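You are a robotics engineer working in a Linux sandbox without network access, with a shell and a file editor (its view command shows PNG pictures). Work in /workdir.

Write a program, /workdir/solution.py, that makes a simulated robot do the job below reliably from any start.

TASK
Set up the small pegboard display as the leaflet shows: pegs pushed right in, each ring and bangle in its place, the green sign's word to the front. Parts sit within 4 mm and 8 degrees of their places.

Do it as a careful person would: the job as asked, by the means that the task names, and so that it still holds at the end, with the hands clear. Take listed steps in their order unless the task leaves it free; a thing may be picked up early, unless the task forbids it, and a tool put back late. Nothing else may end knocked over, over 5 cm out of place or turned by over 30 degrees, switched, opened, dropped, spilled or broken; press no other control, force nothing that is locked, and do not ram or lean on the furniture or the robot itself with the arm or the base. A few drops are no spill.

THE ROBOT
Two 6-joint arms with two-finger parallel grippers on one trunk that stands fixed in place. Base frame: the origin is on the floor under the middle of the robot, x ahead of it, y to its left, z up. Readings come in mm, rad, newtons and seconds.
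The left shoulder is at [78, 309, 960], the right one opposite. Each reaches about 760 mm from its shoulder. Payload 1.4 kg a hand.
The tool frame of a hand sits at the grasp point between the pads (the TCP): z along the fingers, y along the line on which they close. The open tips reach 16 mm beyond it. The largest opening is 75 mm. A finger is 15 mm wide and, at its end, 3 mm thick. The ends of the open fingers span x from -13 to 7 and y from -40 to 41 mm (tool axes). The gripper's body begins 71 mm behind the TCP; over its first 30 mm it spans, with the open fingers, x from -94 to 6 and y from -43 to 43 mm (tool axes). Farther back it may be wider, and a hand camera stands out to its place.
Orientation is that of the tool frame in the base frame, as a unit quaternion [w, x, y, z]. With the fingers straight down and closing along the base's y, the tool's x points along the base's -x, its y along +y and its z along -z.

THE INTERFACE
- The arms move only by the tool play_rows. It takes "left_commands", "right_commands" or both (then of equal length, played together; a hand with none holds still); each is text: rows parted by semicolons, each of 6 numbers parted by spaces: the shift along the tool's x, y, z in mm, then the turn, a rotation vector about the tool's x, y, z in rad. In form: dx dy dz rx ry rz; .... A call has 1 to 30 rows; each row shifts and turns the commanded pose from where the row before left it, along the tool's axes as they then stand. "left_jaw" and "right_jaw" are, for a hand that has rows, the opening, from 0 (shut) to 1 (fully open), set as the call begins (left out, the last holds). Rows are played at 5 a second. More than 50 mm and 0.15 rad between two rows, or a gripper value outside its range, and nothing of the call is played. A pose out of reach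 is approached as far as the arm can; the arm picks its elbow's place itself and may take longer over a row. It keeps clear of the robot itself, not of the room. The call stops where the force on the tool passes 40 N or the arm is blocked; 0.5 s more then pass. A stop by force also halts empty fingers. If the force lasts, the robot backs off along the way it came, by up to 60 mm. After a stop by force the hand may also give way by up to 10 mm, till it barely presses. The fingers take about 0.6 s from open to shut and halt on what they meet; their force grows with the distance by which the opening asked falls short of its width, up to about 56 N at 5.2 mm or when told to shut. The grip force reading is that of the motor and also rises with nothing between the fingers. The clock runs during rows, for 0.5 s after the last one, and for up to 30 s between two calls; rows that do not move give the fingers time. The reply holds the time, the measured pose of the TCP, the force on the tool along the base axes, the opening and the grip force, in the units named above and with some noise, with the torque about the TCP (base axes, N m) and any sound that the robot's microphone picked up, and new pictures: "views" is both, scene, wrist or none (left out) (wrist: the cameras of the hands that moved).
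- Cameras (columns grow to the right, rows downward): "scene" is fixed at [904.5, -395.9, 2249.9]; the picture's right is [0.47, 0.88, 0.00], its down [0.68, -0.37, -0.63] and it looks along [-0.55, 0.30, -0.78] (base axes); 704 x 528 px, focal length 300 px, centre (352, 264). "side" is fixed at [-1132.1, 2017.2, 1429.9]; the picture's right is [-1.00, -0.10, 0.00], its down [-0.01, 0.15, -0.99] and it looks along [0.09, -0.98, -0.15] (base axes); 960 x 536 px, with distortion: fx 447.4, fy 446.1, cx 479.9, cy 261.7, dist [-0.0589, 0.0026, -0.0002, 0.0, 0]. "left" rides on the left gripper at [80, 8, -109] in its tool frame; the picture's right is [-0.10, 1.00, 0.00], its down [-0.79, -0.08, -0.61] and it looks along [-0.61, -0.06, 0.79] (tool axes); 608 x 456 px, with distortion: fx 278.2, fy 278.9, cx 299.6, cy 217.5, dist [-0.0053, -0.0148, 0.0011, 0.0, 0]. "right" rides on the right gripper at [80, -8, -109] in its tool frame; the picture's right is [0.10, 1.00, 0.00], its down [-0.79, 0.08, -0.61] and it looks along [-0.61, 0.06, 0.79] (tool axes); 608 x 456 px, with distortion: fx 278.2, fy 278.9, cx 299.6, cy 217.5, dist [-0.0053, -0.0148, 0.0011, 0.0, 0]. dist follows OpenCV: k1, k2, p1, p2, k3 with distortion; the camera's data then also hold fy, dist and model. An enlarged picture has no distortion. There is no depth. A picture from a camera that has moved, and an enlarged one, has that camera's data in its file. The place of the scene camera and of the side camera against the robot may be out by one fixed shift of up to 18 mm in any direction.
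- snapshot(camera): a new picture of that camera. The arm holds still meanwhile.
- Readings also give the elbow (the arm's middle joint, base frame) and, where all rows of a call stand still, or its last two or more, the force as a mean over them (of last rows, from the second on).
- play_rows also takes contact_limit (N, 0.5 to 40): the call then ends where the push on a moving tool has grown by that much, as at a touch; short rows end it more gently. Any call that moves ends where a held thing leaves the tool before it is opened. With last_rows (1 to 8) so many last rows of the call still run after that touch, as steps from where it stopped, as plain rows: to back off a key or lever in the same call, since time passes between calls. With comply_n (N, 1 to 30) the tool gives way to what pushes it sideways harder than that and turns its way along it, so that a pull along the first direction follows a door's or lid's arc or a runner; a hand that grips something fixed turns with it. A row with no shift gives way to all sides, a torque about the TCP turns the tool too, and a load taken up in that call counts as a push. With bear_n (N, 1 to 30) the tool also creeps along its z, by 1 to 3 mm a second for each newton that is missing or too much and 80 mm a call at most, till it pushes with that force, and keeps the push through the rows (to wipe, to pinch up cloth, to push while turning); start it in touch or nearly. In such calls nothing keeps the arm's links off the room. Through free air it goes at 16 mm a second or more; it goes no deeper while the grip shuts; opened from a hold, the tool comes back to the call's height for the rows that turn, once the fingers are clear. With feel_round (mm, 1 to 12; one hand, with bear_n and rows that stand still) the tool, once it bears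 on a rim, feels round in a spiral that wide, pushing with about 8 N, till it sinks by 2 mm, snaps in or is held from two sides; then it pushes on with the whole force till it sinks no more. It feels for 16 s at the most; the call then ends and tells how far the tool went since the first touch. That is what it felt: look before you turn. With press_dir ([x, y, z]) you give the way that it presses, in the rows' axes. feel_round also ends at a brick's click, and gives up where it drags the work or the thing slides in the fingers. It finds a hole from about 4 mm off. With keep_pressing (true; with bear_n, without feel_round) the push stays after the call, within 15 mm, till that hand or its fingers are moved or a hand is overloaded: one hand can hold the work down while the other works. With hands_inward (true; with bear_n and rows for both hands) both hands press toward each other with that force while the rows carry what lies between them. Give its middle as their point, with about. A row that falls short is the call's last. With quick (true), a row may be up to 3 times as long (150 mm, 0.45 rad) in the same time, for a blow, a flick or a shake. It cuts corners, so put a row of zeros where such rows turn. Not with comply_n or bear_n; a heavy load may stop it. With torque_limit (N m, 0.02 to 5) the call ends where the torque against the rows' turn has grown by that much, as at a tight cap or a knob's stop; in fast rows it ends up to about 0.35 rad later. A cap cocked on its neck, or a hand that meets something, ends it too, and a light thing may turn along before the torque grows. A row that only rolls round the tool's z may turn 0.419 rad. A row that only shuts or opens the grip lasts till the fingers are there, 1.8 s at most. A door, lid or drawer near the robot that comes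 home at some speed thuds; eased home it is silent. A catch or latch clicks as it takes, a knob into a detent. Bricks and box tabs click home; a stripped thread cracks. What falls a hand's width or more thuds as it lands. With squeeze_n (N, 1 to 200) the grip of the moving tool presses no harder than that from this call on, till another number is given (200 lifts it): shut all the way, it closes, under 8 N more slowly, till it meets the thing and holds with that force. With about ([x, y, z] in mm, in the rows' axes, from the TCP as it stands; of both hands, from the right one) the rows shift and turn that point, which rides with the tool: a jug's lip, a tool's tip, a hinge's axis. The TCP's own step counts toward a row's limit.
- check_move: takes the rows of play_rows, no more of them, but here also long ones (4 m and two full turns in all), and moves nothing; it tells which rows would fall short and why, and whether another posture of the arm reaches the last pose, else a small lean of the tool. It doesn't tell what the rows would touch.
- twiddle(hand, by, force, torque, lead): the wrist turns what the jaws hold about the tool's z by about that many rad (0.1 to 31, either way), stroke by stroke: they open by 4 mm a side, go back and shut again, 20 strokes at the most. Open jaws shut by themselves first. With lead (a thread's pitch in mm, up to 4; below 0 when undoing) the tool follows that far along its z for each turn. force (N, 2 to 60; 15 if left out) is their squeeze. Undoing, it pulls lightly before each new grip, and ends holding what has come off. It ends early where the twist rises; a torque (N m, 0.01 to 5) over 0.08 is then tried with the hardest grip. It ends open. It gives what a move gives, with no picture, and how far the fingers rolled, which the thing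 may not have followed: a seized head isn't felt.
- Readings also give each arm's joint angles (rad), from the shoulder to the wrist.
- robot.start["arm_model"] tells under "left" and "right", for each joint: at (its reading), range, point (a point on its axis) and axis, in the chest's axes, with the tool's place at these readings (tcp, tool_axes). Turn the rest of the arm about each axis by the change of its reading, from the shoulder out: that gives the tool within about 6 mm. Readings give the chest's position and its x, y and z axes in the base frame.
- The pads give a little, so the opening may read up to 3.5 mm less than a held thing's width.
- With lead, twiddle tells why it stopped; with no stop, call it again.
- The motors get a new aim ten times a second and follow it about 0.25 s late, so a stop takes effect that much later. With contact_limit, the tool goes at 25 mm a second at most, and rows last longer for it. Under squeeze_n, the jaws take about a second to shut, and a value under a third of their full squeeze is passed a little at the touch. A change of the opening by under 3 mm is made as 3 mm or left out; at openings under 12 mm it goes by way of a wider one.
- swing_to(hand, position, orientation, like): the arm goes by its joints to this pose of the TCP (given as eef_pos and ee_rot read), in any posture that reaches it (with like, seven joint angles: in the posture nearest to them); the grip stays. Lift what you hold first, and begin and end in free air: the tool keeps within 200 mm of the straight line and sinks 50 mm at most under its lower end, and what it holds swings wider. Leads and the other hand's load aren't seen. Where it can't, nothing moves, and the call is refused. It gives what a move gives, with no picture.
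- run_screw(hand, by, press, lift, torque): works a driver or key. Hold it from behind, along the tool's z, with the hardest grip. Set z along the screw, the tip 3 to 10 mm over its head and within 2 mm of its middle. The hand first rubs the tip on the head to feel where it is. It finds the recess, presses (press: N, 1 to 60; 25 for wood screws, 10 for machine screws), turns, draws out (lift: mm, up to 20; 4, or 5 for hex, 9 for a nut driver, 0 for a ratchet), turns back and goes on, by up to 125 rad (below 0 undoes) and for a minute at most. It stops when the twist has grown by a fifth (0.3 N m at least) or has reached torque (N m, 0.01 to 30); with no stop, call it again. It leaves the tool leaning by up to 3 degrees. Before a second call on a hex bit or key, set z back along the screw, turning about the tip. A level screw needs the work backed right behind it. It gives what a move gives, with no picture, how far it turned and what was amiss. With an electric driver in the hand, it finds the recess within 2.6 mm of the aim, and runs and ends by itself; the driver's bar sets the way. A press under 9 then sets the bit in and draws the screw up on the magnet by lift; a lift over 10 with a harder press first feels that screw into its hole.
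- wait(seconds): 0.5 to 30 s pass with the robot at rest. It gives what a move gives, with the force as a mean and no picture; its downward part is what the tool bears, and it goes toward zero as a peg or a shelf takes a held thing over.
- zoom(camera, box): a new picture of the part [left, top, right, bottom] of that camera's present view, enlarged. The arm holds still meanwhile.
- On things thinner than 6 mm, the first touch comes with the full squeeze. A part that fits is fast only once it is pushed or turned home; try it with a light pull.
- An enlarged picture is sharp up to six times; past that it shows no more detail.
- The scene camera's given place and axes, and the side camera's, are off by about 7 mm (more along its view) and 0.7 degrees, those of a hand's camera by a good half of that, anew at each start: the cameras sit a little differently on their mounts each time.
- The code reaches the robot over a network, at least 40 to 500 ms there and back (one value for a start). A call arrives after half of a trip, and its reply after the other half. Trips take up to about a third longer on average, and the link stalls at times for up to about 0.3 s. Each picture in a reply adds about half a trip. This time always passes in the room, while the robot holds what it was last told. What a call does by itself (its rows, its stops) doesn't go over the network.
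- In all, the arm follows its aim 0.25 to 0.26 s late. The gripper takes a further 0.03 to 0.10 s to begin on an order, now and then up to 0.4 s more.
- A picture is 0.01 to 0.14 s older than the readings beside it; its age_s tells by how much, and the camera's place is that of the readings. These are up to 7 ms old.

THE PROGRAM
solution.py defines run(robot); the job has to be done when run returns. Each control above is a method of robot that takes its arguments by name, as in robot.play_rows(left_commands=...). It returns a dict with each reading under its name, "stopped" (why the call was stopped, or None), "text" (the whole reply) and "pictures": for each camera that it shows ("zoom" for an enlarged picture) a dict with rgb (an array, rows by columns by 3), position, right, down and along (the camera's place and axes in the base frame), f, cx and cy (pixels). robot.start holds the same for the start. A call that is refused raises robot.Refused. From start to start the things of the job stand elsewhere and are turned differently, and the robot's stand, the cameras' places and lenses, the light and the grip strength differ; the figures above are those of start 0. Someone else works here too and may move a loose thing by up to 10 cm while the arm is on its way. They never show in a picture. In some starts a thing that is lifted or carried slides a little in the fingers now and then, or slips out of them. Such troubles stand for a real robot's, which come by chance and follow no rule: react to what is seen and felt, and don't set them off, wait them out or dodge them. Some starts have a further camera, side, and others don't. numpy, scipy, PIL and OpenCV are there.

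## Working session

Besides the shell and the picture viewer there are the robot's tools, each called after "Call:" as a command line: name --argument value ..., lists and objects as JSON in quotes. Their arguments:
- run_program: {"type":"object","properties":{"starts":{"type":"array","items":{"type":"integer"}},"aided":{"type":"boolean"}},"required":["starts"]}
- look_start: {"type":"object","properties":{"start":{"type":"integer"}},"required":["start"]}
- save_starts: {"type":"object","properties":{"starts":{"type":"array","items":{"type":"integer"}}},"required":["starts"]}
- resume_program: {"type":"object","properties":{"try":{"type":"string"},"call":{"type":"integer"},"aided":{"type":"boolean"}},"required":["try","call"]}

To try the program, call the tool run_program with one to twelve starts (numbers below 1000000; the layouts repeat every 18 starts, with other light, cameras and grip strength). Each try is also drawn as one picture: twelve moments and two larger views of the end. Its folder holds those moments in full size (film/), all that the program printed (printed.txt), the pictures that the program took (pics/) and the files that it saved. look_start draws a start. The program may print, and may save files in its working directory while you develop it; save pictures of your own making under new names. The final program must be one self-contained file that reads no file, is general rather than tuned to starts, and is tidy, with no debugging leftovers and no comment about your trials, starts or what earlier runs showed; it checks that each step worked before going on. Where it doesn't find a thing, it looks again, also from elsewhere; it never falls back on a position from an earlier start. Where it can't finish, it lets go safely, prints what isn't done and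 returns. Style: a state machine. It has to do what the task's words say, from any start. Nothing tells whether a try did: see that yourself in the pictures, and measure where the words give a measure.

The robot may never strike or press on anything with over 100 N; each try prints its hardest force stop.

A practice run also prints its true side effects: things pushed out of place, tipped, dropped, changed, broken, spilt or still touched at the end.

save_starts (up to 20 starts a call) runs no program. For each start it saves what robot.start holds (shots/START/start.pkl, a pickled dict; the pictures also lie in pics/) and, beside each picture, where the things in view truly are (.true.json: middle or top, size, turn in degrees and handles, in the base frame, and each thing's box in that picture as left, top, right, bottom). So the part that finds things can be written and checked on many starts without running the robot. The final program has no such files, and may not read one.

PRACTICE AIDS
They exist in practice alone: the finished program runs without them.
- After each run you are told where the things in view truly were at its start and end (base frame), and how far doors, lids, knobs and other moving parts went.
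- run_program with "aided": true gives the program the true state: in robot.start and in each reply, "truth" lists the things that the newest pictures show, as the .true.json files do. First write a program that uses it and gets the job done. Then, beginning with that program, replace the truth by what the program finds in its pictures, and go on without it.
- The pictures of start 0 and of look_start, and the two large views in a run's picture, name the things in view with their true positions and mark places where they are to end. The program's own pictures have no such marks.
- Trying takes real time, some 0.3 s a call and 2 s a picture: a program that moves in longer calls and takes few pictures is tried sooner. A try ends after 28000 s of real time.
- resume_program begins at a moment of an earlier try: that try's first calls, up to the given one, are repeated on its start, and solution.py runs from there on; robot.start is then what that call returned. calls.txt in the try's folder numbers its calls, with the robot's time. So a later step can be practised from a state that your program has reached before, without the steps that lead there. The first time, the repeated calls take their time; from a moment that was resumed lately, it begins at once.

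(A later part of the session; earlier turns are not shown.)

```bash
cd /workdir && cat dev/act.py
```

```text
from plan import *
#BEGIN


# ---------------------------------------------------------------- looking

# How freely a mounted thing may shift (mm) along and turn (degrees) about the display's axes.
PLAY = {"board": (3, 3, 1, 0.3, 1.5, 1), "peg": (4, 0.3, 0.3, 0.1, 1.2, 0.8), "shelf": (3, 0.7, 0.7, 0.5, 2, 1),
        "cone": (2, 2, 0.7, 2, 2, 0.1), "ring": (0.7, 0.7, 2.5, 4, 4, 0.1), "bangle": (4, 1, 0.7, 0.1, 3, 5),
        "sign": (0.7, 4, 1.5, 1.5, 2, 0.5)}
# The same for things that are held, in the tool's axes.
HELD_PLAY = {"peg": (1.2, 0.6, 1.2, 2.5, 5, 0.1), "bangle": (2, 0.8, 2, 4, 2.5, 1.5),
             "cone": (1.2, 0.6, 1.2, 0.6, 0.8, 0.6)}


class Lost(Trouble):
    """A thing is not where it was thought to be."""

    def __init__(self, thing, text="the %s is not where it was"):
        super().__init__(text % thing.kind)
        self.thing = thing


def around(thing, margin):
    return apply(thing.pose, CORNERS * (thing.shape.half + margin))


def picture(arm, points=None):
    """A picture from the hand at rest, enlarged round some points if they are given."""
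    arm.rest(2)
    if points is not None:
        wide = View(arm, arm.robot.start["pictures"][arm.name])
        pixels = np.clip(wide.project(points), 0, wide.size)
        half = np.clip(np.max(np.ptp(pixels, axis=0) / wide.size), 1 / 6, 1) * wide.size / 2
        middle = np.clip((pixels.min(0) + pixels.max(0)) / 2, half, wide.size - half)
        if half[0] < 0.42 * wide.size[0]:
            box = [int(v) for v in np.r_[middle - half, middle + half]]
            return View(arm, arm.robot.zoom(camera=arm.name, box=box)["pictures"]["zoom"])
    return View(arm, arm.robot.snapshot(camera=arm.name)["pictures"][arm.name])


def looseness(bench, thing, viewer, reach):
    """How freely a thing may shift (mm) and turn (degrees) along and about the axes of a frame, and that frame."""
    if thing.holder:
        play = HELD_PLAY.get(thing.family, (2, 0.8, 2, 1.5, 2.5, 1.5))
        return play if thing.holder is viewer else (2, 2, 2, 1.5, 1.5, 1.5), thing.holder.pose @ shift(z=8)
    if thing.carrier is None:
        return resting_play(thing.kind, thing.pose, reach)
    pivot = apply(thing.pose, {"board": (0, 0, -105), "peg": (0, 0, 28)}.get(thing.family, (0, 0, 0)))
    scale = max(reach / 9, 1) ** np.array([1, 1, 0, 0, 0, 1]) if thing is bench.board else 1
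    return np.multiply(PLAY[thing.family], scale), pose(bench.foot.pose[:3, :3], pivot)


def sight(bench, thing, views, reach=6.0):
    """Refits a thing where it is thought to be; tells whether the pictures bear it out, or None if it is hidden."""
    ringed = thing.kind == "cone" and len(bench.riders(thing)) > 1
    T, screens = thing.pose, bench.screens(*bench.riders(thing) if ringed else [thing], size=0)
    play, frame = looseness(bench, thing, views[0].arm, reach)

    def variants(best):
        """Other poses to start from.

        A held thing may have swivelled or slid between the pads, long things also fit fairly well when slid along,
        a cone may stand on the rim of its recess, and holes are found only from close by."""
        S, slips, poor = best.pose, [], best.merit < (0.55 if ringed else 0.88 if thing.kind == "shelf" else 0.7)
        if thing.holder and (thing.kind == "peg" or poor):
            slips = [turn("y", a) for a in (-16, -8, 8, 16)]
            if poor:
                slips += [turn("y", a) for a in (-32, -24, 24, 32)] + [shift(-6), shift(6), shift(z=6), shift(z=12)]
                slips += [turn("x", a) for a in (-4, 4) if thing.kind == "peg"]
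            slips = [frame @ slip @ inv(frame) @ T for slip in slips]
        if thing.kind == "peg":
            return slips + [S @ shift(z=z) for z in (-5, 5)]
        if thing.kind == "cone" and thing.carrier is bench.shelf:
            return [T @ shift(z=-22) @ turn(axis, a) @ shift(z=24) for axis in "xy" for a in (-9, 9)]
        if thing.carrier is bench.foot:
            ticks = 7 * np.arange(-(reach // 7), reach // 7 + 1)
            return [T @ shift(x, y) for x in ticks for y in ticks]
        slides = (-30, -20, -10, 10, 20, 30) if thing.carrier is None else (-6, 6) * (thing.kind == "sign")
        return slips + [S @ shift(y=y) for y in slides if thing.shape.half[1] > 60]

    # Between the fingers the glossy cone shows hardly any colour, and its outline may fade away.
    glossy = thing.kind == "cone" and thing.holder
    colour = None if ringed or glossy else thing.colour
    found = careful_fit(RINGED if ringed else thing.shape, colour, T, views, play, reach, screens, frame, variants)
    away = np.linalg.norm(found.pose[:3, 3] - T[:3, 3])
    if found.seen < 24:
        return None
    if found.merit < 0.48 + np.clip(0.03 * (away - 3), 0, 0.2):
        return None if glossy else False
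    if thing.kind == "cone" and thing.carrier is bench.shelf and not ringed and found.support < 0.15:
        return False
    if thing.holder is views[0].arm and thing.kind != "peg":
        # A part that is half hidden is measured worse than it was in free air.
        thing.seen = max(thing.seen, found.seen)
        if found.seen < 0.8 * thing.seen and away < 4:
            return True
    if thing.carrier is bench.foot:
        bench.foot.put(standing(spot_of(found.pose @ inv(SEAT))))
    thing.put(found.pose, thing.carrier)
    return True


def track(bench, thing, views, reach=6.0):
    """Sights a thing, and widens the search as long as the pictures speak against it."""
    shows = sight(bench, thing, views, reach)
    if shows is False and reach < (20 if thing.shape.half.max() > 100 else 12):
        return track(bench, thing, views, reach + min(reach, 8) + 2)
    return shows


def relocate(bench, thing, views, area):
    """Searches an area of the bench for a thing that has been moved or has fallen; tells whether it was found."""
    others = [t.pose[:3, 3] for t in bench.things if t is not thing and t.kind == thing.kind]
    screens, best, T = bench.screens(*bench.riders(thing)), 0.55, None
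    for way in range(len(KINDS[thing.kind][2])):
        for found in find(thing.kind, views, area, len(others) + 1, screens, way=way):
            if all(np.linalg.norm(found.pose[:3, 3] - p) > 15 for p in others):
                fits = [refine(thing.kind, found.pose, [view], screens, 3.0) for view in views]
                support = sum(f.support * f.seen for f in fits) / (sum(f.seen for f in fits) + 15)
                if support > best:
                    best, T = support, found.pose
    if T is None:
        return False
    if thing.kind == "sign":
        T = faced(T, views, screens)
    if thing.carrier is bench.foot:
        T = max(T @ thing.likes(), key=lambda S: S[:3, 0] @ thing.pose[:3, 0])
        bench.foot.put(standing(spot_of(T @ inv(SEAT))))
    thing.put(T, bench.foot if thing.carrier is bench.foot else None)
    return True


def vantage(arm, point, direction, distance, solids, screens):
    """A posture from which the hand's camera sees a point from about a direction and a distance."""
    random, n, direction = np.random.default_rng(2), 4000, unit(np.array(direction, float))
    back = unit(direction + random.normal(0, 0.3, (n, 3)))
    away = distance * random.uniform(0.8, 1.4, n)
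    across = unit(np.cross(back, random.normal(0, 1, (n, 3))))
    cameras = np.tile(np.eye(4), (n, 1, 1))
    cameras[:, :3] = np.stack([across, np.cross(-back, across), -back, point + away[:, None] * back], -1)
    q = arm.solve(cameras @ turn("x", -20) @ inv(arm.mount))
    cost = np.sum((back - direction) ** 2, 1) * 8 + np.log(away / distance) ** 2 * 6 + 0.1 * np.abs(q[:, 5])
    order = np.array([k for k in np.argsort(cost) if arm.room(q[k]) > 0.08][:300], int)
    if len(order):
        order = order[(arm.clearance(q[order], solids) > 24) & (arm.apart(q[order]) > 40)]
    for k in order:
        if not hidden(cameras[k, :3, 3], point[None], screens)[0]:
            return q[k]
    return None


# ---------------------------------------------------------------- handling

FRICTION = 0.42
WEIGHTS = {"foot": 7.5, "board": 5.7, "shelf": 0.65, "sign": 0.9, "bangle": 0.2}


def holds(arm, grip):
    return grip.width - 4.5 < arm.gap < grip.width + 3


def attach(bench, thing, T, arm, grip):
    """Notes that an arm has taken a thing which lay at T; the pads have centred it."""
    local = inv(arm.pose) @ T
    local[1, 3] -= apply(local, grip.pose[:3, 3])[1]
    thing.put(arm.pose @ turn("x", grip.cant) @ local, arm)
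    thing.grip, thing.seen, thing.failures = grip, 0, 0
    thing.tried[arm, grip] += 1
    bear(bench, thing)


def bear(bench, thing):
    """Has the arm allow for the bulk and the weight of what it holds."""
    arm = thing.holder
    arm.load = np.vstack([rider.balls(inv(arm.pose) @ rider.pose) for rider in bench.riders(thing)])
    arm.forces = {"weight": (thing.local[:3, 3], WEIGHTS.get(thing.family, 0.1) * UP)}


def unload(arm):
    arm.load, arm.forces = np.zeros((0, 4)), {}


def move(arm, goal, step=15.0, **options):
    """Moves straight to a pose; a stop on the way is a trouble."""
    if not arm.line(goal, step, **options) or arm.short_of(goal):
        raise Trouble("the %s arm was held up" % arm.name)


def yield_to(arm, goal, step=4.0):
    """Aims at a pose without leading the joints, so that what the hand touches can guide it."""
    if not arm.send(arm.spaced([arm.aim(arm.to_read(arm.solve(goal)))], step)):
        raise Trouble("the %s arm was stopped" % arm.name)


def close_in(arm, goal, back, tolerance=1.2):
    """Brings the fingers exactly to a pose, from a direction; if they land on something, they back off and aim anew."""
    for again, limit in ((False, 3.5), (True, 6.0)):
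        if again:
            move(arm, moved(arm.pose, 9 * back), 10.0)
            arm.settle(moved(goal, 11 * back), (0, 0, 10), 1.5, 25.0)
        move(arm, moved(goal, 3 * back), 10.0)
        if arm.settle(goal, (0, 0, 10), tolerance, 25.0) < limit:
            return
    raise Trouble("the fingers of the %s hand do not get to their place" % arm.name)


def tilted(thing, place, vertex, shift_by, about_x, about_y):
    """The tool pose with the held thing near its place, tilted about one of its vertices."""
    tilt = turn("x", about_x) @ turn("y", about_y)
    return place @ pose(p=np.add(vertex, shift_by)) @ tilt @ pose(p=-vertex) @ inv(thing.local)


def seat_board(arm, board, place):
    """Puts one corner of the tilted board into the slot, against its corner, and then rights the board."""
    vertex = np.array([-9, 130 * arm.sign, -117.5])
    tip, weight = apply(board.local, vertex), arm.forces["weight"]

    def at(x, y, depth, about_x, about_y):
        return tilted(board, place, vertex, (x, y * arm.sign, 28 - depth), -about_x * arm.sign, -about_y)

    move(arm, at(4, -5, -8, 3, 10))
    arm.settle(at(4, -5, -8, 3, 10), tip, 1.5, 100)
    move(arm, at(4, -5, 8, 3, 10), 3.0, learn=0)
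    arm.forces["press"] = (tip, place[:3, :3] @ [-1.5, 1.5 * arm.sign, -1.5])
    for step in ((8, 3, 10), (9, 3, 7), (11, 3, 4), (13, 3, 2), (14, 3, 0),
                 (15, 2, 0), (17, 1, 0), (22, 0, 0), (30, 0, 0)):
        yield_to(arm, at(0, 0, *step))
    arm.forces = {"weight": weight}
    yield_to(arm, at(0, 0, 40, 0, 0))
    arm.forces = {"press": (np.zeros(3), -12 * UP)}
    arm.rest()


def rock_down(arm, board, place):
    """Holds a board that binds right over its slot and rocks it, so that it goes down."""
    home, arm.forces = place @ inv(board.local), {"press": (np.zeros(3), -2 * UP)}
    arm.rest()
    wiggle(arm, np.zeros(3), moved(home, (arm.pose - home)[2, 3] * UP), moved(home, -2 * UP), place[:3, :2].T, 4.0)
    arm.rest(2)


def seat_sign(arm, sign, place):
    """Lays the front lip of the tilted sign against the board's face and then rights the sign."""
    side = np.sign(inv(sign.local)[1, 3] - 100 * inv(sign.local)[1, 2] + 1e-6)
    vertex = np.array([-9.8, 70 * side, -22.3])
    tip = apply(sign.local, vertex)

    def at(x, depth, about_x, about_y):
        return tilted(sign, place, vertex, (x, 0, 14 - depth), -about_x * side, -about_y)

    move(arm, at(-5, -4, 2, 13))
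    arm.settle(at(-5, -4, 2, 13), tip, 0.8, 70)
    for step in ((-5, 5.5, 2, 13), (3.5, 6, 2, 13), (3.5, 6.5, 2, 7), (3, 7.5, 2, 2), (3, 8, 2, 0), (2, 9, 1, 0),
                 (1.5, 11, 0, 0), (0.8, 13, 0, 0)):
        move(arm, at(*step), 3.0, learn=0)


def give(bench, peg):
    """How far the board may lean back at the height of a peg before it stands firm."""
    return 2.0 + 0.03 * (peg.pose[2, 3] - bench.foot.pose[2, 3])


def sunk(peg, view, place):
    """How deep a peg is in its hole, told by how much of its thin end shows against the board."""
    near, z = unit(apply(inv(peg.pose), view.eye) * [1, 1, 0]), np.arange(23.5, 38.6, 0.5)
    lines = [apply(peg.pose, 4.9 * near + z[:, None] * UP), apply(peg.pose, 7 * near + (z[:, None] - 22) * UP),
             apply(place, circle(21.5 * UP, *np.eye(3)[:2], 15.0, len(z))[0])]
    end, body, board = tint(view.sample(view.blurred(0.5), np.array(lines))) * [0.3, 1, 1]
    showing = np.linalg.norm(end - np.median(board, 0), axis=1) - np.linalg.norm(end - np.median(body, 0), axis=1)
    return 38.8 - z[np.cumsum(np.r_[0, showing[:-1]]).argmax()]


def wiggle(arm, point, start, end, across, sway, phase=0.0, rows=28):
    """Goes from one pose to another while the wrist sways a point of the tool to all sides in the plane of two axes."""
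    n = np.arange(1, rows + 1)
    heading, size = phase + np.pi * n / rows, sway * np.sin(np.pi * n / 3.5)
    path = arm.solve(np.array([moved(end, max(0, 1 - 1.4 * k / rows) * (start - end)[:3, 3]) for k in n]))
    levers = across @ jacobian(arm.base, arm.q, apply(arm.pose, point))[:3, 3:5]
    path[:, 3:5] += np.c_[np.cos(heading), np.sin(heading)] * size[:, None] @ np.linalg.pinv(levers, 0.15).T
    commands = arm.lead(path)[0][1::2]
    if not arm.send(np.vstack([arm.spaced(commands[:1], 30.0), commands[1:]])):
        raise Trouble("the %s arm was stopped" % arm.name)


def seat_peg(bench, arm, peg, place):
    """Rubs the peg's tip lightly on the hole and works it in; after a miss it backs off and aims anew.

    place() gives the peg's present place. Positions are those of the tip, from the mouth of the hole."""
    def at(position):
        return place() @ pose(p=position - 17.3 * UP) @ inv(peg.local)

    def tip():
        return apply(peg.local, (0, 0, 38.8))

    def look():
        view = picture(arm, apply(peg.pose, CORNERS * [60, 60, 42] + [0, 0, 10]))
        if not holds(arm, peg.grip):
            raise Lost(peg)
        if not track(bench, bench.board, [view]):
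            raise Lost(bench.board)
        sight(bench, peg, [view], 4.0)
        return view, apply(inv(place()) @ arm.pose, tip()) - 21.5 * UP

    # One camera tells the distance along its line of sight least well; a touch shows where the face seems to be.
    face, drift = -0.9, np.zeros(3)
    for attempt in range(7):
        move(arm, at(-5 * UP), 6.0, learn=0)
        ray = 21.5 * UP - apply(inv(place()), look()[0].eye)
        mouth = face * ray / ray[2]
        arm.settle(at(mouth - 1.5 * UP), tip(), 0.7, 20.0, tries=7)
        start, reached, stalls = mouth - drift, 0.0, 0
        arm.forces["press"] = (tip(), 1.0 * place()[:3, 2])
        while stalls < (3 if reached else 1):
            end = start + UP * (min(6.5, 17.5 - reached) if reached else give(bench, peg) / 2)
            sway, phase = 3.3 + 0.3 * attempt + stalls, 0.9 * (attempt + stalls)
            wiggle(arm, tip(), at(start), at(end), place()[:3, :2].T, sway, phase)
            view, start = look()
            depth = sunk(peg, view, place())
            if min(depth, start[2] + 1.5) > 12:
                return
            entered = depth > 2.9 or (min(depth, start[2]) > 1.1 and np.hypot(*start[:2]) < 1.6)
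            stalls, reached = (0, depth) if entered and depth > reached + 1 else (stalls + 1, reached)
        del arm.forces["press"]
        move(arm, moved(arm.pose, -(reached + 4) * place()[:3, 2]), 3.0, learn=0)
        if not reached:
            face = (face + np.clip(start[2], -2.5, 1.5)) / 2
            drift = np.clip(0.5 * drift + 0.3 * (start - mouth), -2, 2) * [1, 1, 0]
    raise Trouble("a peg does not find its hole")


def press_peg(bench, arm, peg, place, extra):
    """Pushes a peg right in with the tips of the shut fingers, which sway so that it does not bind."""
    axis, R, tip = place[:3, 2], arm.pose[:3, :3], np.array([5.0, 0, 16])
    home = pose(R, apply(place, (0, 0, -39)) - 1.5 * UP - R @ tip)
    clear = moved(home, (min((inv(place) @ peg.pose)[2, 3], 0) - 3.5) * axis)
    move(arm, moved(clear, -7 * axis))
    arm.grip(0, rows=4)
    arm.settle(clear, tip, 1.0, 10.0)
    wiggle(arm, tip, clear, moved(home, (0.75 * give(bench, peg) + extra) * axis), place[:3, :2].T, 1.5, rows=21)


def shove(arm, start, by):
    """Pushes slowly with the tips of the shut fingers from a pose on, and draws them back."""
    close_in(arm, start, -start[:3, 2], 0.8)
    for goal in (moved(start, by), moved(start, UP)):
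        move(arm, goal, 1.5, learn=0)


def lower(arm, thing, place, heights=(4.0, 0.0), push=0.0):
    """Brings the held thing down to its place, centring it at each of some heights, and pushes it on (N)."""
    goal, middle, weights = place @ inv(thing.local), thing.local[:3, 3], np.diag([1, 1, 0.6])
    move(arm, moved(goal, (heights[0] + 2) * UP), 6.0)
    for height in heights:
        limit, tries = (2.5 + 0.1 * height, 10) if height > 0 else (4.0, 3)
        if all(arm.settle(moved(goal, height * UP), middle, 0.8, 30.0, weights, tries) > limit for _ in range(2)):
            raise Trouble("the %s does not come down to its place" % thing.kind)
    if push:
        arm.forces["press"] = (middle, -push * UP)
        arm.rest(3)


def drag(arm, foot, grip, way):
    """Slides the pinched foot along a way of spots. The arm bears part of its weight and makes up for the friction."""
    soles, ahead, aim = CORNERS[::2] * [50, 135, 17], np.zeros(3), spot_of(foot.pose)
    local = inv(arm.pose) @ foot.pose
    lift = 3.0 if abs(grip.pose[1, 3]) > 60 else 5.0
    shares = np.maximum(WEIGHTS["foot"] - lift * (1 + soles[:, 1] * grip.pose[1, 3] / 135 ** 2), 0) / 4
    for spot in list(way[4:-2:4]) + [way[-1]] * 3:
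        headings = unit(apply(standing(spot), soles) - apply(foot.pose, soles))
        arm.forces = dict(enumerate(zip(apply(local, soles), FRICTION * shares[:, None] * headings)))
        arm.forces["weight"] = (np.array([0, 0, 12.0]), lift * UP)
        path = arm.solve(standing(sweep(aim, spot + ahead)[1:]) @ inv(local))
        if arm.room(path).min() < -0.02 or not arm.follow(path, 6.0, learn=0):
            return
        aim = spot + ahead
        foot.put(standing(spot_of(arm.pose @ local)))
        lag = spot_gap(spot_of(foot.pose), spot)
        if not holds(arm, grip) or np.any(np.abs(lag) > [35, 35, 14]):
            return
        if np.all(spot == way[-1]) and np.all(np.abs(lag) < [3, 4, 1.2]):
            return
        ahead = np.clip(ahead + 0.8 * lag, [-20, -20, -10], [20, 20, 10])
```

```bash
cd /workdir && sed -n 1,420p dev/plan.py
```

```text
from find import *
from collections import Counter
from itertools import product
#BEGIN


# ---------------------------------------------------------------- the things on the bench

SEAT = shift(8.25, 0, 106.5)
PEG_HOLES = [(3, 0), (3, 2), (2, 4), (0, 0), (0, 2), (0, 4)]
BANGLE_HOLES = {"orange": (0, 0), "teal": (0, 2), "pink": (0, 4), "purple": (2, 4)}
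LYING = turn("y", 90)
SHELF_PLACE = shift(-35.5, 45, -44)
RECESSES = [shift(0, y, 28.5) for y in (36, -36)]
RING_PLACE = shift(z=10.0)
SIGN_PLACE = shift(z=125.8)


def peg_place(hole):
    return pose(p=HOLES[hole]) @ shift(x=-30.5) @ LYING


def bangle_place(colour):
    return pose(p=HOLES[BANGLE_HOLES[colour]]) @ shift(-35.5, 0, -25) @ LYING


class Thing:
    """A part of the kit. It rides on its carrier, which is an arm or another thing, or lies on the bench."""

    def __init__(self, kind, T):
        self.kind, self.carrier, self.local = kind, None, T
        self.shape, self.colour = KINDS[kind][:2]
        self.family = "bangle" if self.shape is BANGLE else kind
        self.grip, self.seen, self.failures = None, 0, 0
        # The grips that it has been held by, the places that it has lain at, and the tool poses that have missed it.
        self.tried, self.visited, self.missed = Counter(), [], []

    @property
    def pose(self):
        return self.local if self.carrier is None else self.carrier.pose @ self.local

    @property
    def holder(self):
        return self.carrier if isinstance(self.carrier, Arm) else None

    @property
    def toppled(self):
        return self.kind != "peg" and self.carrier is None and self.pose[2, 2] < 0.7

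    @property
    def righting(self):
        """Whether the thing has fallen over, or is held as it was taken up after that."""
        return self.toppled or (self.holder is not None and self.grip in RIGHTING.get(self.family, ()))

    def put(self, T, carrier=None):
        self.carrier, self.local = carrier, T if carrier is None else inv(carrier.pose) @ T

    def held_by(self):
        """The grip as it has been measured."""
        grip = self.grip
        T = inv(self.local) @ turn("x", grip.cant)
        return Grip(T, grip.opening, grip.width, places=grip.places, cant=grip.cant)

    def hull(self, T):
        return (Can if isinstance(self.shape, Turned) else Box)(T, self.shape.half)

    def solids(self, T=None):
        T = self.pose if T is None else T
        slices = {"peg": [(0, 7.2, 39), (-35, 9, 4)], "cone": [(-14, 14, 10), (5, 11.6, 9), (19, 6.5, 5)]}
        if self.kind in slices:
            return [Can(T @ shift(z=z), (r, r, h)) for z, r, h in slices[self.kind]]
        return [self.hull(T)]

    def screens(self):
        """Solids that follow the thing's outline closely."""
        if self.kind == "cone":
            return [Can(self.pose @ shift(z=z), (r, r, 8)) for z, r in ((-16, 13.5), (0, 8.7), (16, 5.5))]
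        if self.kind == "peg":
            return self.solids()
        if isinstance(self.shape, Turned):
            return [Can(self.pose, self.shape.half).bored(self.shape.bore)]
        return [Box(self.pose, self.shape.half - 1)]

    def balls(self, T=None):
        T = self.pose if T is None else T
        return self.hull(T).balls(max(self.shape.half.min(), self.shape.half.max() / 7, 9.0))

    def likes(self, step=15):
        """Turns that leave the thing as it is."""
        if isinstance(self.shape, Turned):
            return np.array([turn("z", a) for a in range(0, 360, step)])
        return np.array([FLAT, turn("z", 180)] if self.kind in ("board", "shelf") else [FLAT])


class Clutter:
    """Unknown things beside the mat: a flat-topped mound, steep-sided or sloping, over a mask of the bench."""
    ORIGIN = np.array([100.0, -700.0])
    GRID = ground(100, 1100, -700, 700, 4.0, TABLE)

    def __init__(self, mask, height, slope):
        inside, outside = (cv2.distanceTransform(np.uint8(m), cv2.DIST_L2, 5) * 4 for m in (mask, ~mask))
        self.away, self.top, self.slope = np.minimum(outside, 1e3) - inside, TABLE + height, np.radians(slope)
        self.low, self.high = np.array([0, -2e3, 0]), np.array([2e3, 2e3, self.top])

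    def distance(self, points):
        cell = np.clip(((points[..., :2] - self.ORIGIN) / 4).round().astype(int), 0, np.array(self.away.shape) - 1)
        away, z = self.away[cell[..., 0], cell[..., 1]], points[..., 2]
        return np.maximum(away * np.sin(self.slope) + (z - TABLE) * np.cos(self.slope), z - self.top)


class Bench:
    """What is known of the work place. The things are listed in the order in which they are mounted."""

    def __init__(self, things, views):
        self.things = things
        self.foot, self.board, self.shelf, self.sign = (self.all(k)[0] for k in ("foot", "board", "shelf", "sign"))
        self.put_in_order()
        self.racked = B = self.board.pose
        self.rack = Box(moved(turn("z", yaw_of(B)), [*apply(B, [0, 0, -100])[:2], TABLE + 20]), (44, 63, 21))
        self.cradle = self.cradle_under([peg.pose for peg in self.all("peg")])
        mat = votes(matted, Clutter.GRID, views, self.screens()) > 0.3
        for solid in self.solids(clutter=False):
            mat |= solid.distance(Clutter.GRID + 8 * UP) < (22 if solid.half.max() > 60 else 12)
        rest = cv2.morphologyEx(np.uint8(~mat), cv2.MORPH_OPEN, np.ones((4, 4), np.uint8))
        patches = cv2.connectedComponents(cv2.erode(1 - rest, np.ones((3, 3), np.uint8)), connectivity=4)[1]
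        bench = patches == patches[tuple(np.int32((self.foot.pose[:2, 3] - Clutter.ORIGIN) / 4))]
        rest = cv2.dilate(np.uint8(bench), np.ones((3, 3), np.uint8)) == 0
        behind = Clutter.GRID[..., 0] > self.foot.pose[0, 3] + 70
        self.clutter = [Clutter(rest, 28, 90), Clutter(rest & behind, 230, 65)]

    def put_in_order(self):
        """The pegs nearest the display go first, before the upper ones hang over them."""
        pegs = sorted(self.all("peg"), key=lambda peg: -peg.pose[:2, 3] @ (1, 0.35))
        cones, rings = (sorted(self.all(kind), key=lambda thing: -thing.pose[1, 3]) for kind in ("cone", "ring"))
        self.things = [self.foot, self.board, *pegs, self.shelf, *cones, *rings, *self.all("bangle"), self.sign]

    @staticmethod
    def cradle_under(pegs):
        axis = unit(np.median([T[:3, 2] for T in pegs], 0) * [1, 1, 0])
        frame = turn("z", np.degrees(np.arctan2(axis[1], axis[0])))
        places = apply(inv(frame), [T[:3, 3] for T in pegs])
        middle = [np.median(places[:, 0]) - 4, (places[:, 1].min() + places[:, 1].max()) / 2, TABLE + 8]
        return Box(frame @ pose(p=middle), (22, max(np.ptp(places[:, 1]) / 2 + 24, 115), 8))

    def all(self, family):
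        return [t for t in self.things if t.family == family]

    def riders(self, thing):
        """The thing with all that rides on it."""
        return [thing] + [r for t in self.things if t.carrier is thing for r in self.riders(t)]

    def solids(self, *without, clutter=True):
        """All obstacles but for some things, their riders and what the hands hold."""
        skip = [r for t in list(without) + [t for t in self.things if t.holder] for r in self.riders(t)]
        found = [s for t in self.things if t not in skip for s in t.solids()]
        return found + [self.rack, self.cradle] + (self.clutter if clutter else [])

    def screens(self, *without, size=60):
        """The robot's platform and the things from some size on, which may hide something from a camera."""
        large = [t for t in self.things if t not in without and t.shape.half.max() > size]
        return [PLATFORM] + [s for t in large for s in t.screens()]


# ---------------------------------------------------------------- ways to hold the things

FINGER = np.array([(6, -71), (6, 16), (-7, 16), (-21, -10), (-40, -34), (-63, -52)], float)


def section(pitch, depth):
    """Of a leaning finger: the height over the TCP and the extent of its cut at a depth above its lowest point."""
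    x, _, z = apply(hand(0, pitch), np.insert(FINGER, 1, 0, axis=1)).T
    low = int(np.argmin(z))
    back = np.interp(z[low] + depth, z[low::-1], x[low::-1])
    front = np.interp(z[low] + depth, z[low:], x[low:])
    return z[low] + depth, max(back, x[low] - 16), front


class Grip:
    """A pose of the tool in a thing's frame, the opening to come with, the width to expect, and a cost.

    The cant is the turn (degrees) about the tool's x that the pads give to the thing as they shut."""

    def __init__(self, T, opening, width, cost=0.0, picks=True, places=True, squeeze=200, cant=0.0):
        self.pose, self.opening, self.width, self.cost = T, opening, width, cost
        self.picks, self.places, self.squeeze, self.cant = picks, places, squeeze, cant

    def shut(self):
        return Grip(self.pose @ turn("x", -self.cant), self.opening, self.width, self.cost)


def pinch(point, heading, pitch, depth):
    """The tool pose whose pads are centred on a point and reach by the depth below it."""
    height, back, front = section(pitch, depth)
    return pose(p=point) @ turn("z", heading) @ shift(-(back + front) / 2, 0, -height) @ hand(0, pitch)


def shoving(heading, pitch, roll):
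    """The tool pose, in a cone's frame, with the shut finger tips in front of its base and just over the shelf."""
    tips = apply(hand(0, pitch, roll), [(x, y, 16) for x in (-7, 6) for y in (-3, 3)])
    place = shift(-19 - tips[:, 0].max(), -tips[:, 1].mean(), -17.8 - tips[:, 2].min())
    return turn("z", heading) @ place @ hand(0, pitch, roll)


def slot_depth(pitch):
    """How deep a leaning finger goes into the foot's slot before it comes near the walls."""
    return max(d for d in np.arange(3, 10, 0.25) if np.ptp(section(pitch, d)[1:]) < 15.2)


GRIPS = {
    "foot": [Grip(pinch((8.25, y, 17), h, p, slot_depth(p)), 34, 19.3, 0.6 + abs(p - 30) / 60)
             for y in (-140.3, 140.3) for h in (0, 180) for p in (0, 15, 30, 45, 52)]
    + [Grip(pinch((x, y, 11), h, p, 9), width + 12, width, abs(y) / 200 + abs(p - 30) / 60)
       for x, width in ((-31.8, 61.4), (40.1, 44.8)) for y in (0, -50, 50, -95, 95)
       for h in (-90, 90) for p in (15, 30, 45)],
    "board": [Grip(shift(0, y * side, 103.5) @ hand(-90 * side, p), 50, 18, (y / 35) ** 2 + abs(p - 45) / 40, side > 0)
              for side in (1, -1)
              for y, p in [(y, p) for y in (0, 12, 24, 36) for p in (30, 40, 48, 55)] + [(24, 62), (36, 62), (46, 69)]],
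    "sign": [Grip(pinch((0, y * np.sign(h), 10), h, p, 12), 48, 31.5, abs(y) / 60 + abs(p - 35) / 50)
             for y in (0, -22, -44) for h in (-90, 90) for p in (0, 20, 35, 45, 52)]
    + [Grip(pinch((0, y, 22 - depth), h, p, depth), 40, 31.5, 4 - depth / 5, places=False)
       for y in (0, -56, 56) for h in (-90, 90) for p in (10, 40) for depth in (2.2, 4.5)],
    "shelf": [Grip(pinch((0, y, 1), -90, p, 6.5), 64, 50, abs(y) / 100 + abs(p - 20) / 60, places=False)
              for y in (0, -45, 45) for p in (-15, 0, 20, 40)]
    + [Grip(pinch((0, y, 4), -90, p, 4), 57, 50, 3.0, places=False) for y in (0, -62, 62) for p in (0, 30)]
    + [Grip(shift(-8, 0, 0) @ hand(h, 90, r) @ shift(z=-8), 34, 17, abs(h) / 50, picks=False)
       for h in (0, -15, 15, -30, 30, -45, 45) for r in (-90, 90)]
    + [Grip(shift(-4, 63, 0) @ hand(h, 90, r) @ shift(z=-10), 34, 17, 1.0, picks=False)
       for h in (-75, -55, -35) for r in (-90, 90)],
    "peg": [Grip(inv(LYING) @ pinch((31.5, 0, 0), h, p, 7), 22, 9.8, abs(p) / 25 + h / 60, places=False)
            for h, p in [(0, p) for p in (-20, -10, 0, 10, 20, 30, 40)] + [(180, 10), (180, 35)]]
    + [Grip(shift(z=-34.5) @ turn("y", a) @ shift(z=-8), 30, 18, abs(a + 22) / 50, picks=False)
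       for a in (-10, -21, -32, -43, -54)],
    "cone": [Grip(pinch((0, 0, -14.5), 0, p, 4.5), 40, 28, abs(abs(p) - 36) / 100)
             for p in (-41, -39, -36, -30, -20, 15, 30, 44)]
    + [Grip(pinch((0, 0, z + 3), 0, p, 3), 34, 21 - 0.54 * z, 1.5 + z / 8, places=False, squeeze=20)
       for z, p in ((-6, 44), (-6, 50), (0, 40), (0, 47), (0, 54), (6, 44), (6, 51), (6, 58), (10, 61))],
    "ring": [Grip(pinch((0, 0, 0), 0, p, 3.2), 33, 22.7, (p + 38) / 20) for p in (-38, -36)]
    + [Grip(pinch((0, 0, 0), 0, p, 3.2), 36, 22.7, abs(p - 22) / 40 + max(p - 30, 0) / 10, places=False)
       for p in (-12, 0, 12, 22, 30, 37, 45)],
    "bangle": [Grip(pinch((0, y, 0), 0, p, 5), 22, 6, abs(p - 15) / 50, cant=np.sign(y) * (3.3 + p / 8))
               for y in (-34, 34) for p in (-15, 0, 15, 30, 42, 49)],
}
# The finger tips just in front of a peg's head.
PRESSING = [Grip(shift(z=-14) @ g.pose, g.opening, 0, g.cost) for g in GRIPS["peg"] if g.places]
SHOVING = [Grip(shoving(h, p, r), 0, 0, abs(h) / 30 + abs(p - 50) / 30 + 1.5 * (r == 0))
           for h in (0, -15, 15, -30, 30) for p in (38, 50, 62, 74) for r in (0, -90, 90)]
# For things that have fallen over.
RIGHTING = {
    "sign": [Grip(turn("y", a) @ pinch((0, y, 6), h, p, 10), width + 16, width, abs(p - 20) / 50, places=False)
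             for a, width in ((90, 44.6), (180, 31.5), (270, 44.6))
             for y in (-50, 50) for h in (-90, 90) for p in (0, 20, 40)],
    "shelf": [Grip(turn("y", 180) @ g.pose, g.opening, g.width, g.cost, places=False) if g.picks else g
              for g in GRIPS["shelf"]],
    "cone": [Grip(shift(z=-16) @ hand(0, p) @ shift(z=-10), 40, 27.5, places=False)
             for p in (-69, -63, -57, 64, 70, 76)],
    "ring": [Grip(hand(0, p) @ shift(z=-12), 36, 22.7, places=False) for p in (-80, -70, 70, 80, 90)],
}
# Round things that are being righted are let go leaning on their rims, by these angles, and then fall upright.
LEANS = {"cone": (-24, -18, 18, 24), "ring": (-48, -38, 38, 48)}
ABOVE = [(0, 0, 24), (0, 0, 58)]
BACK = [(30, 0, 0), (48, 0, 22)]


class Station:
    """Where a thing lies or is to go: its poses, and the shifts by which it leaves them, the nearest first.

    The empty hand leaves by the hovers: each goes back along the fingers, toward the robot, and up.
    A thing that is put in aslant also passes through a tilt. Fine work needs some bend (rad) of the elbow.
    On a narrow way the shut fingers may meet what the open ones would straddle."""

    def __init__(self, poses, way, hovers=ABOVE, costs=0.0, tilt=None, bend=0.0, narrow=False):
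        self.poses, self.way, self.hovers, self.bend = np.reshape(poses, (-1, 4, 4)), np.array(way, float), hovers, bend
        self.costs, self.tilts = costs + np.zeros(len(self.poses)), [] if tilt is None else [tilt]
        self.on_bench, self.narrow = self.poses[0, 2, 3] < TABLE + 50, narrow

    def stops(self, tool):
        """All poses through which a tool passes, its pose at the station first."""
        return np.array([tool, *self.backed(tool)] + [T @ tool for T in [pose(p=d) for d in self.way] + self.tilts])

    def backed(self, tool):
        """Tool poses drawn back from the thing."""
        poses = np.array([tool] * len(self.hovers))
        for T, (back, near, up) in zip(poses, self.hovers):
            T[..., :3, 3] += [-near, 0, up] - back * T[..., :3, 2]
        return poses


def lying(thing, T=None):
    """The station from which a thing is picked up."""
    T = thing.pose if T is None else T
    if thing.kind == "peg":
        place = np.maximum(T[:3, 3], [-np.inf, -np.inf, TABLE + 9.5])
        return Station(moved(turn("z", np.degrees(np.arctan2(T[1, 2], T[0, 2]))) @ LYING, place), [20 * UP, 55 * UP])
    if thing.kind == "board":
        return Station(T @ thing.likes(), [42 * UP, 52 * UP], [(0, 0, 34), (0, 10, 50)])
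    return Station(T @ thing.likes(), [20 * UP, 60 * UP])


def resting(thing, T):
    """The station at which a thing is set down at T."""
    station = lying(thing, T)
    if not thing.righting or thing.kind not in LEANS:
        return station
    rims = [(shift(np.sign(a) * thing.shape.r[0], 0, thing.shape.z[0]), a) for a in LEANS[thing.kind]]
    return Station([station.poses @ rim @ turn("y", a) @ inv(rim) for rim, a in rims], station.way)


def side_of(T):
    """1 if the display at T is turned so that the left arm reaches along its top, -1 if the right arm does."""
    return 1 if yaw_of(T) > -14 else -1


def destination(thing, T, board):
    """The station of a thing's place T in a display whose board has the given pose."""
    front, up = -board[:3, 0], board[:3, 2]
    if thing.kind == "board":
        tilt = T @ shift(z=-82) @ turn("x", -3 * side_of(T)) @ turn("y", -10) @ shift(z=117) @ inv(T)
        return Station(T, [38 * up, 50 * up + 25 * front], [(0, 0, 32), (10, 20, 42)], tilt=tilt)
    if thing.kind == "sign":
        tilt = T @ shift(z=-4) @ turn("y", -13) @ shift(z=22) @ inv(T)
        return Station(T, [20 * up, 28 * up + 20 * front], [(0, 0, 20), (10, 6, 30)], tilt=tilt)
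    poses, costs = T @ thing.likes(5 if thing.holder or thing.kind == "ring" else 15), 0.0
    if thing.kind == "ring" and T[2, 3] < TABLE + 50:
        return Station(T @ thing.likes(), [26 * UP, 60 * UP], [(0, 0, 34), (0, 0, 60)], bend=1.15)
    if thing.kind == "ring":
        # The ring comes from the middle of the shelf, where no peg hides the cone from the camera.
        inward = board[:3, 1] * np.sign((SHELF_PLACE - inv(board) @ T)[1, 3])
        return Station(poses, [23.5 * up, 25 * up + 32 * front + 22 * inward], BACK, bend=0.85, narrow=True)
    if thing.family == "bangle":
        # A peg droops in its hole, and so does what hangs on it.
        poses = shift(*T[:3, 3] - UP) @ pose(rot(-0.05 * board[:3, 1])) @ shift(*-T[:3, 3]) @ poses
        poses = np.vstack([poses, poses @ turn("x", 180)])
    if thing.kind == "shelf":
        # A level hand is hard to come by, so the shelf may come down with its front edge a little higher.
        tilts, edge = np.array([0, 3, 6]), pose(board[:3, :3], T[:3, 3] - 25 * front)
        poses, costs = np.vstack([edge @ turn("y", a) @ inv(edge) @ poses for a in tilts]), np.repeat(tilts / 10, 2)
    way = {"peg": [(22, 0), (36, 14)], "shelf": [(0, 14), (14, 45)], "cone": [(0, 9), (32, 11)],
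           "bangle": [(0, 9), (52, 10)]}[thing.family]
    return Station(poses, [a * front + b * up for a, b in way], BACK, costs, bend=0.85)


def picking(bench, thing):
    """The grips for taking a thing from the bench; a cone that has its ring on is only taken by its base."""
    return [g for g in GRIPS[thing.family] if g.picks and (g.places or len(bench.riders(thing)) == 1)]


def source(bench, thing):
    """The station from which a thing is taken, and the grips for that."""
    if thing.toppled:
        return lying(thing), RIGHTING[thing.family]
    if thing.carrier is None:
        return lying(thing), picking(bench, thing)
    # The pads level a shelf that droops.
    T = pose(bench.board.pose[:3, :3], thing.pose[:3, 3] + UP) if thing.kind == "shelf" else thing.pose
    station = destination(thing, T, bench.board.pose)
    return station, [g for g in GRIPS[thing.family] if g.places or station.on_bench]


def stretch(q):
    """Cost of a nearly straight elbow, with which small moves turn out badly."""
    return 5 * np.maximum(1.05 - q[..., 2], 0) + 1.2 * np.maximum(1.35 - q[..., 2], 0)


def rate(arm, grips, station, solids, ease=0.0):
    """Cost of each grip (rows) at each pose of a station (columns); infinite where it cannot be used.

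    With an ease of 1 no margins are left."""
    tools = station.poses[None] @ np.array([g.pose for g in grips])[:, None]
    costs = np.full(tools.shape[:2], np.inf)
    index = np.argwhere(arm.room(arm.solve(tools)) > 0.03 * (1 - ease))
    if not len(index):
        return costs
    tools = tools[tuple(index.T)]
    stops = station.stops(tools)
    q = arm.solve(stops)
    room = arm.room(q).min(0) + 0.035 * ease
    screens = [PLATFORM] + [solid for solid in solids if type(solid) is Box and solid.half.max() > 115]
    blind = hidden((stops[1] @ arm.mount)[:, :3, 3], station.poses[index[:, 1], :3, 3] + [-15, 0, 8], screens)
    good = (room > 0.02) & (np.abs(q - q[0]).max((0, 2)) < 0.75) & (q[0, :, 2] > station.bend - 0.25 * ease ** 2)
    jaws, first, bare = np.array([(g.opening, g.width) for g in grips]), len(station.hovers) + 1, np.zeros((0, 4))
    for opening, width in np.unique(jaws, axis=0):
        alike = np.flatnonzero(good & np.all(jaws[index[:, 0]] == (opening, width), 1))
        for chosen in (alike[k:k + 120] for k in range(0, len(alike), 120)):
            free = arm.clearance(q[:, chosen], solids, opening, bare) + 2.5 * ease
            if station.narrow:
                free[first] = arm.clearance(q[first, chosen], solids, width, bare) + 2.5 * ease
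            tight = 2.5 / np.maximum(free[0] + 1.5, 0.1) + 4 / np.maximum(free[1:].min(0) + 1.5, 0.1)
            cost = 0.08 / room[chosen] + tight + 0.15 * np.abs(q[0, chosen, 5]) + stretch(q[0, chosen]) + blind[chosen]
            costs[tuple(index[chosen].T)] = np.where(free.min(0) > 0.5, cost, np.inf)
    return costs + station.costs + np.array([g.cost for g in grips])[:, None]


# ---------------------------------------------------------------- from hand to hand

def hands_gap(gap, other_gap, other):
    """Least distance between two hands with these openings; other is the second one's pose in the first one's frame."""
    a, b = hand_balls(gap), hand_balls(other_gap)
    return ball_gap(a[:, :3], a[:, 3], apply(other, b[:, :3]), b[:, 3])


def easy_postures(arm):
    """Joint angles with much room that have the tool over the middle of the bench."""
    q = np.random.default_rng(0).uniform(LOW + 0.25, HIGH - 0.25, (600000, 6)) * [0.6, 1, 1, 1, 1, 1]
    p = np.vstack([forward(arm.base, part)[:, :3, 3].copy() for part in np.split(q, 60)])
    q = q[np.all((p > [250, -170, 860]) & (p < [480, 170, 1080]), 1)]
    return q[arm.room(q) > 0.2]


def upright_postures(arm, grip, ys):
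    """Joint angles that hold the board upright over the bench."""
    poses = [moved(turn("z", yaw), [x, y, z]) for x in range(320, 600, 40) for y in ys for z in (915, 945)
             for yaw in range(0, 360, 10)]
    q = arm.solve(np.array(poses) @ grip.pose)
    return q[arm.room(q) > 0.1]


def meeting(giver, first, second, thing, solids):
    """How the other hand best takes a thing by the second grip: cost, the giver's posture, the thing's like."""
    taker, best = giver.other, (np.inf, None, None)
    mine, theirs = hand_balls(first.opening), hand_balls(second.opening)
```

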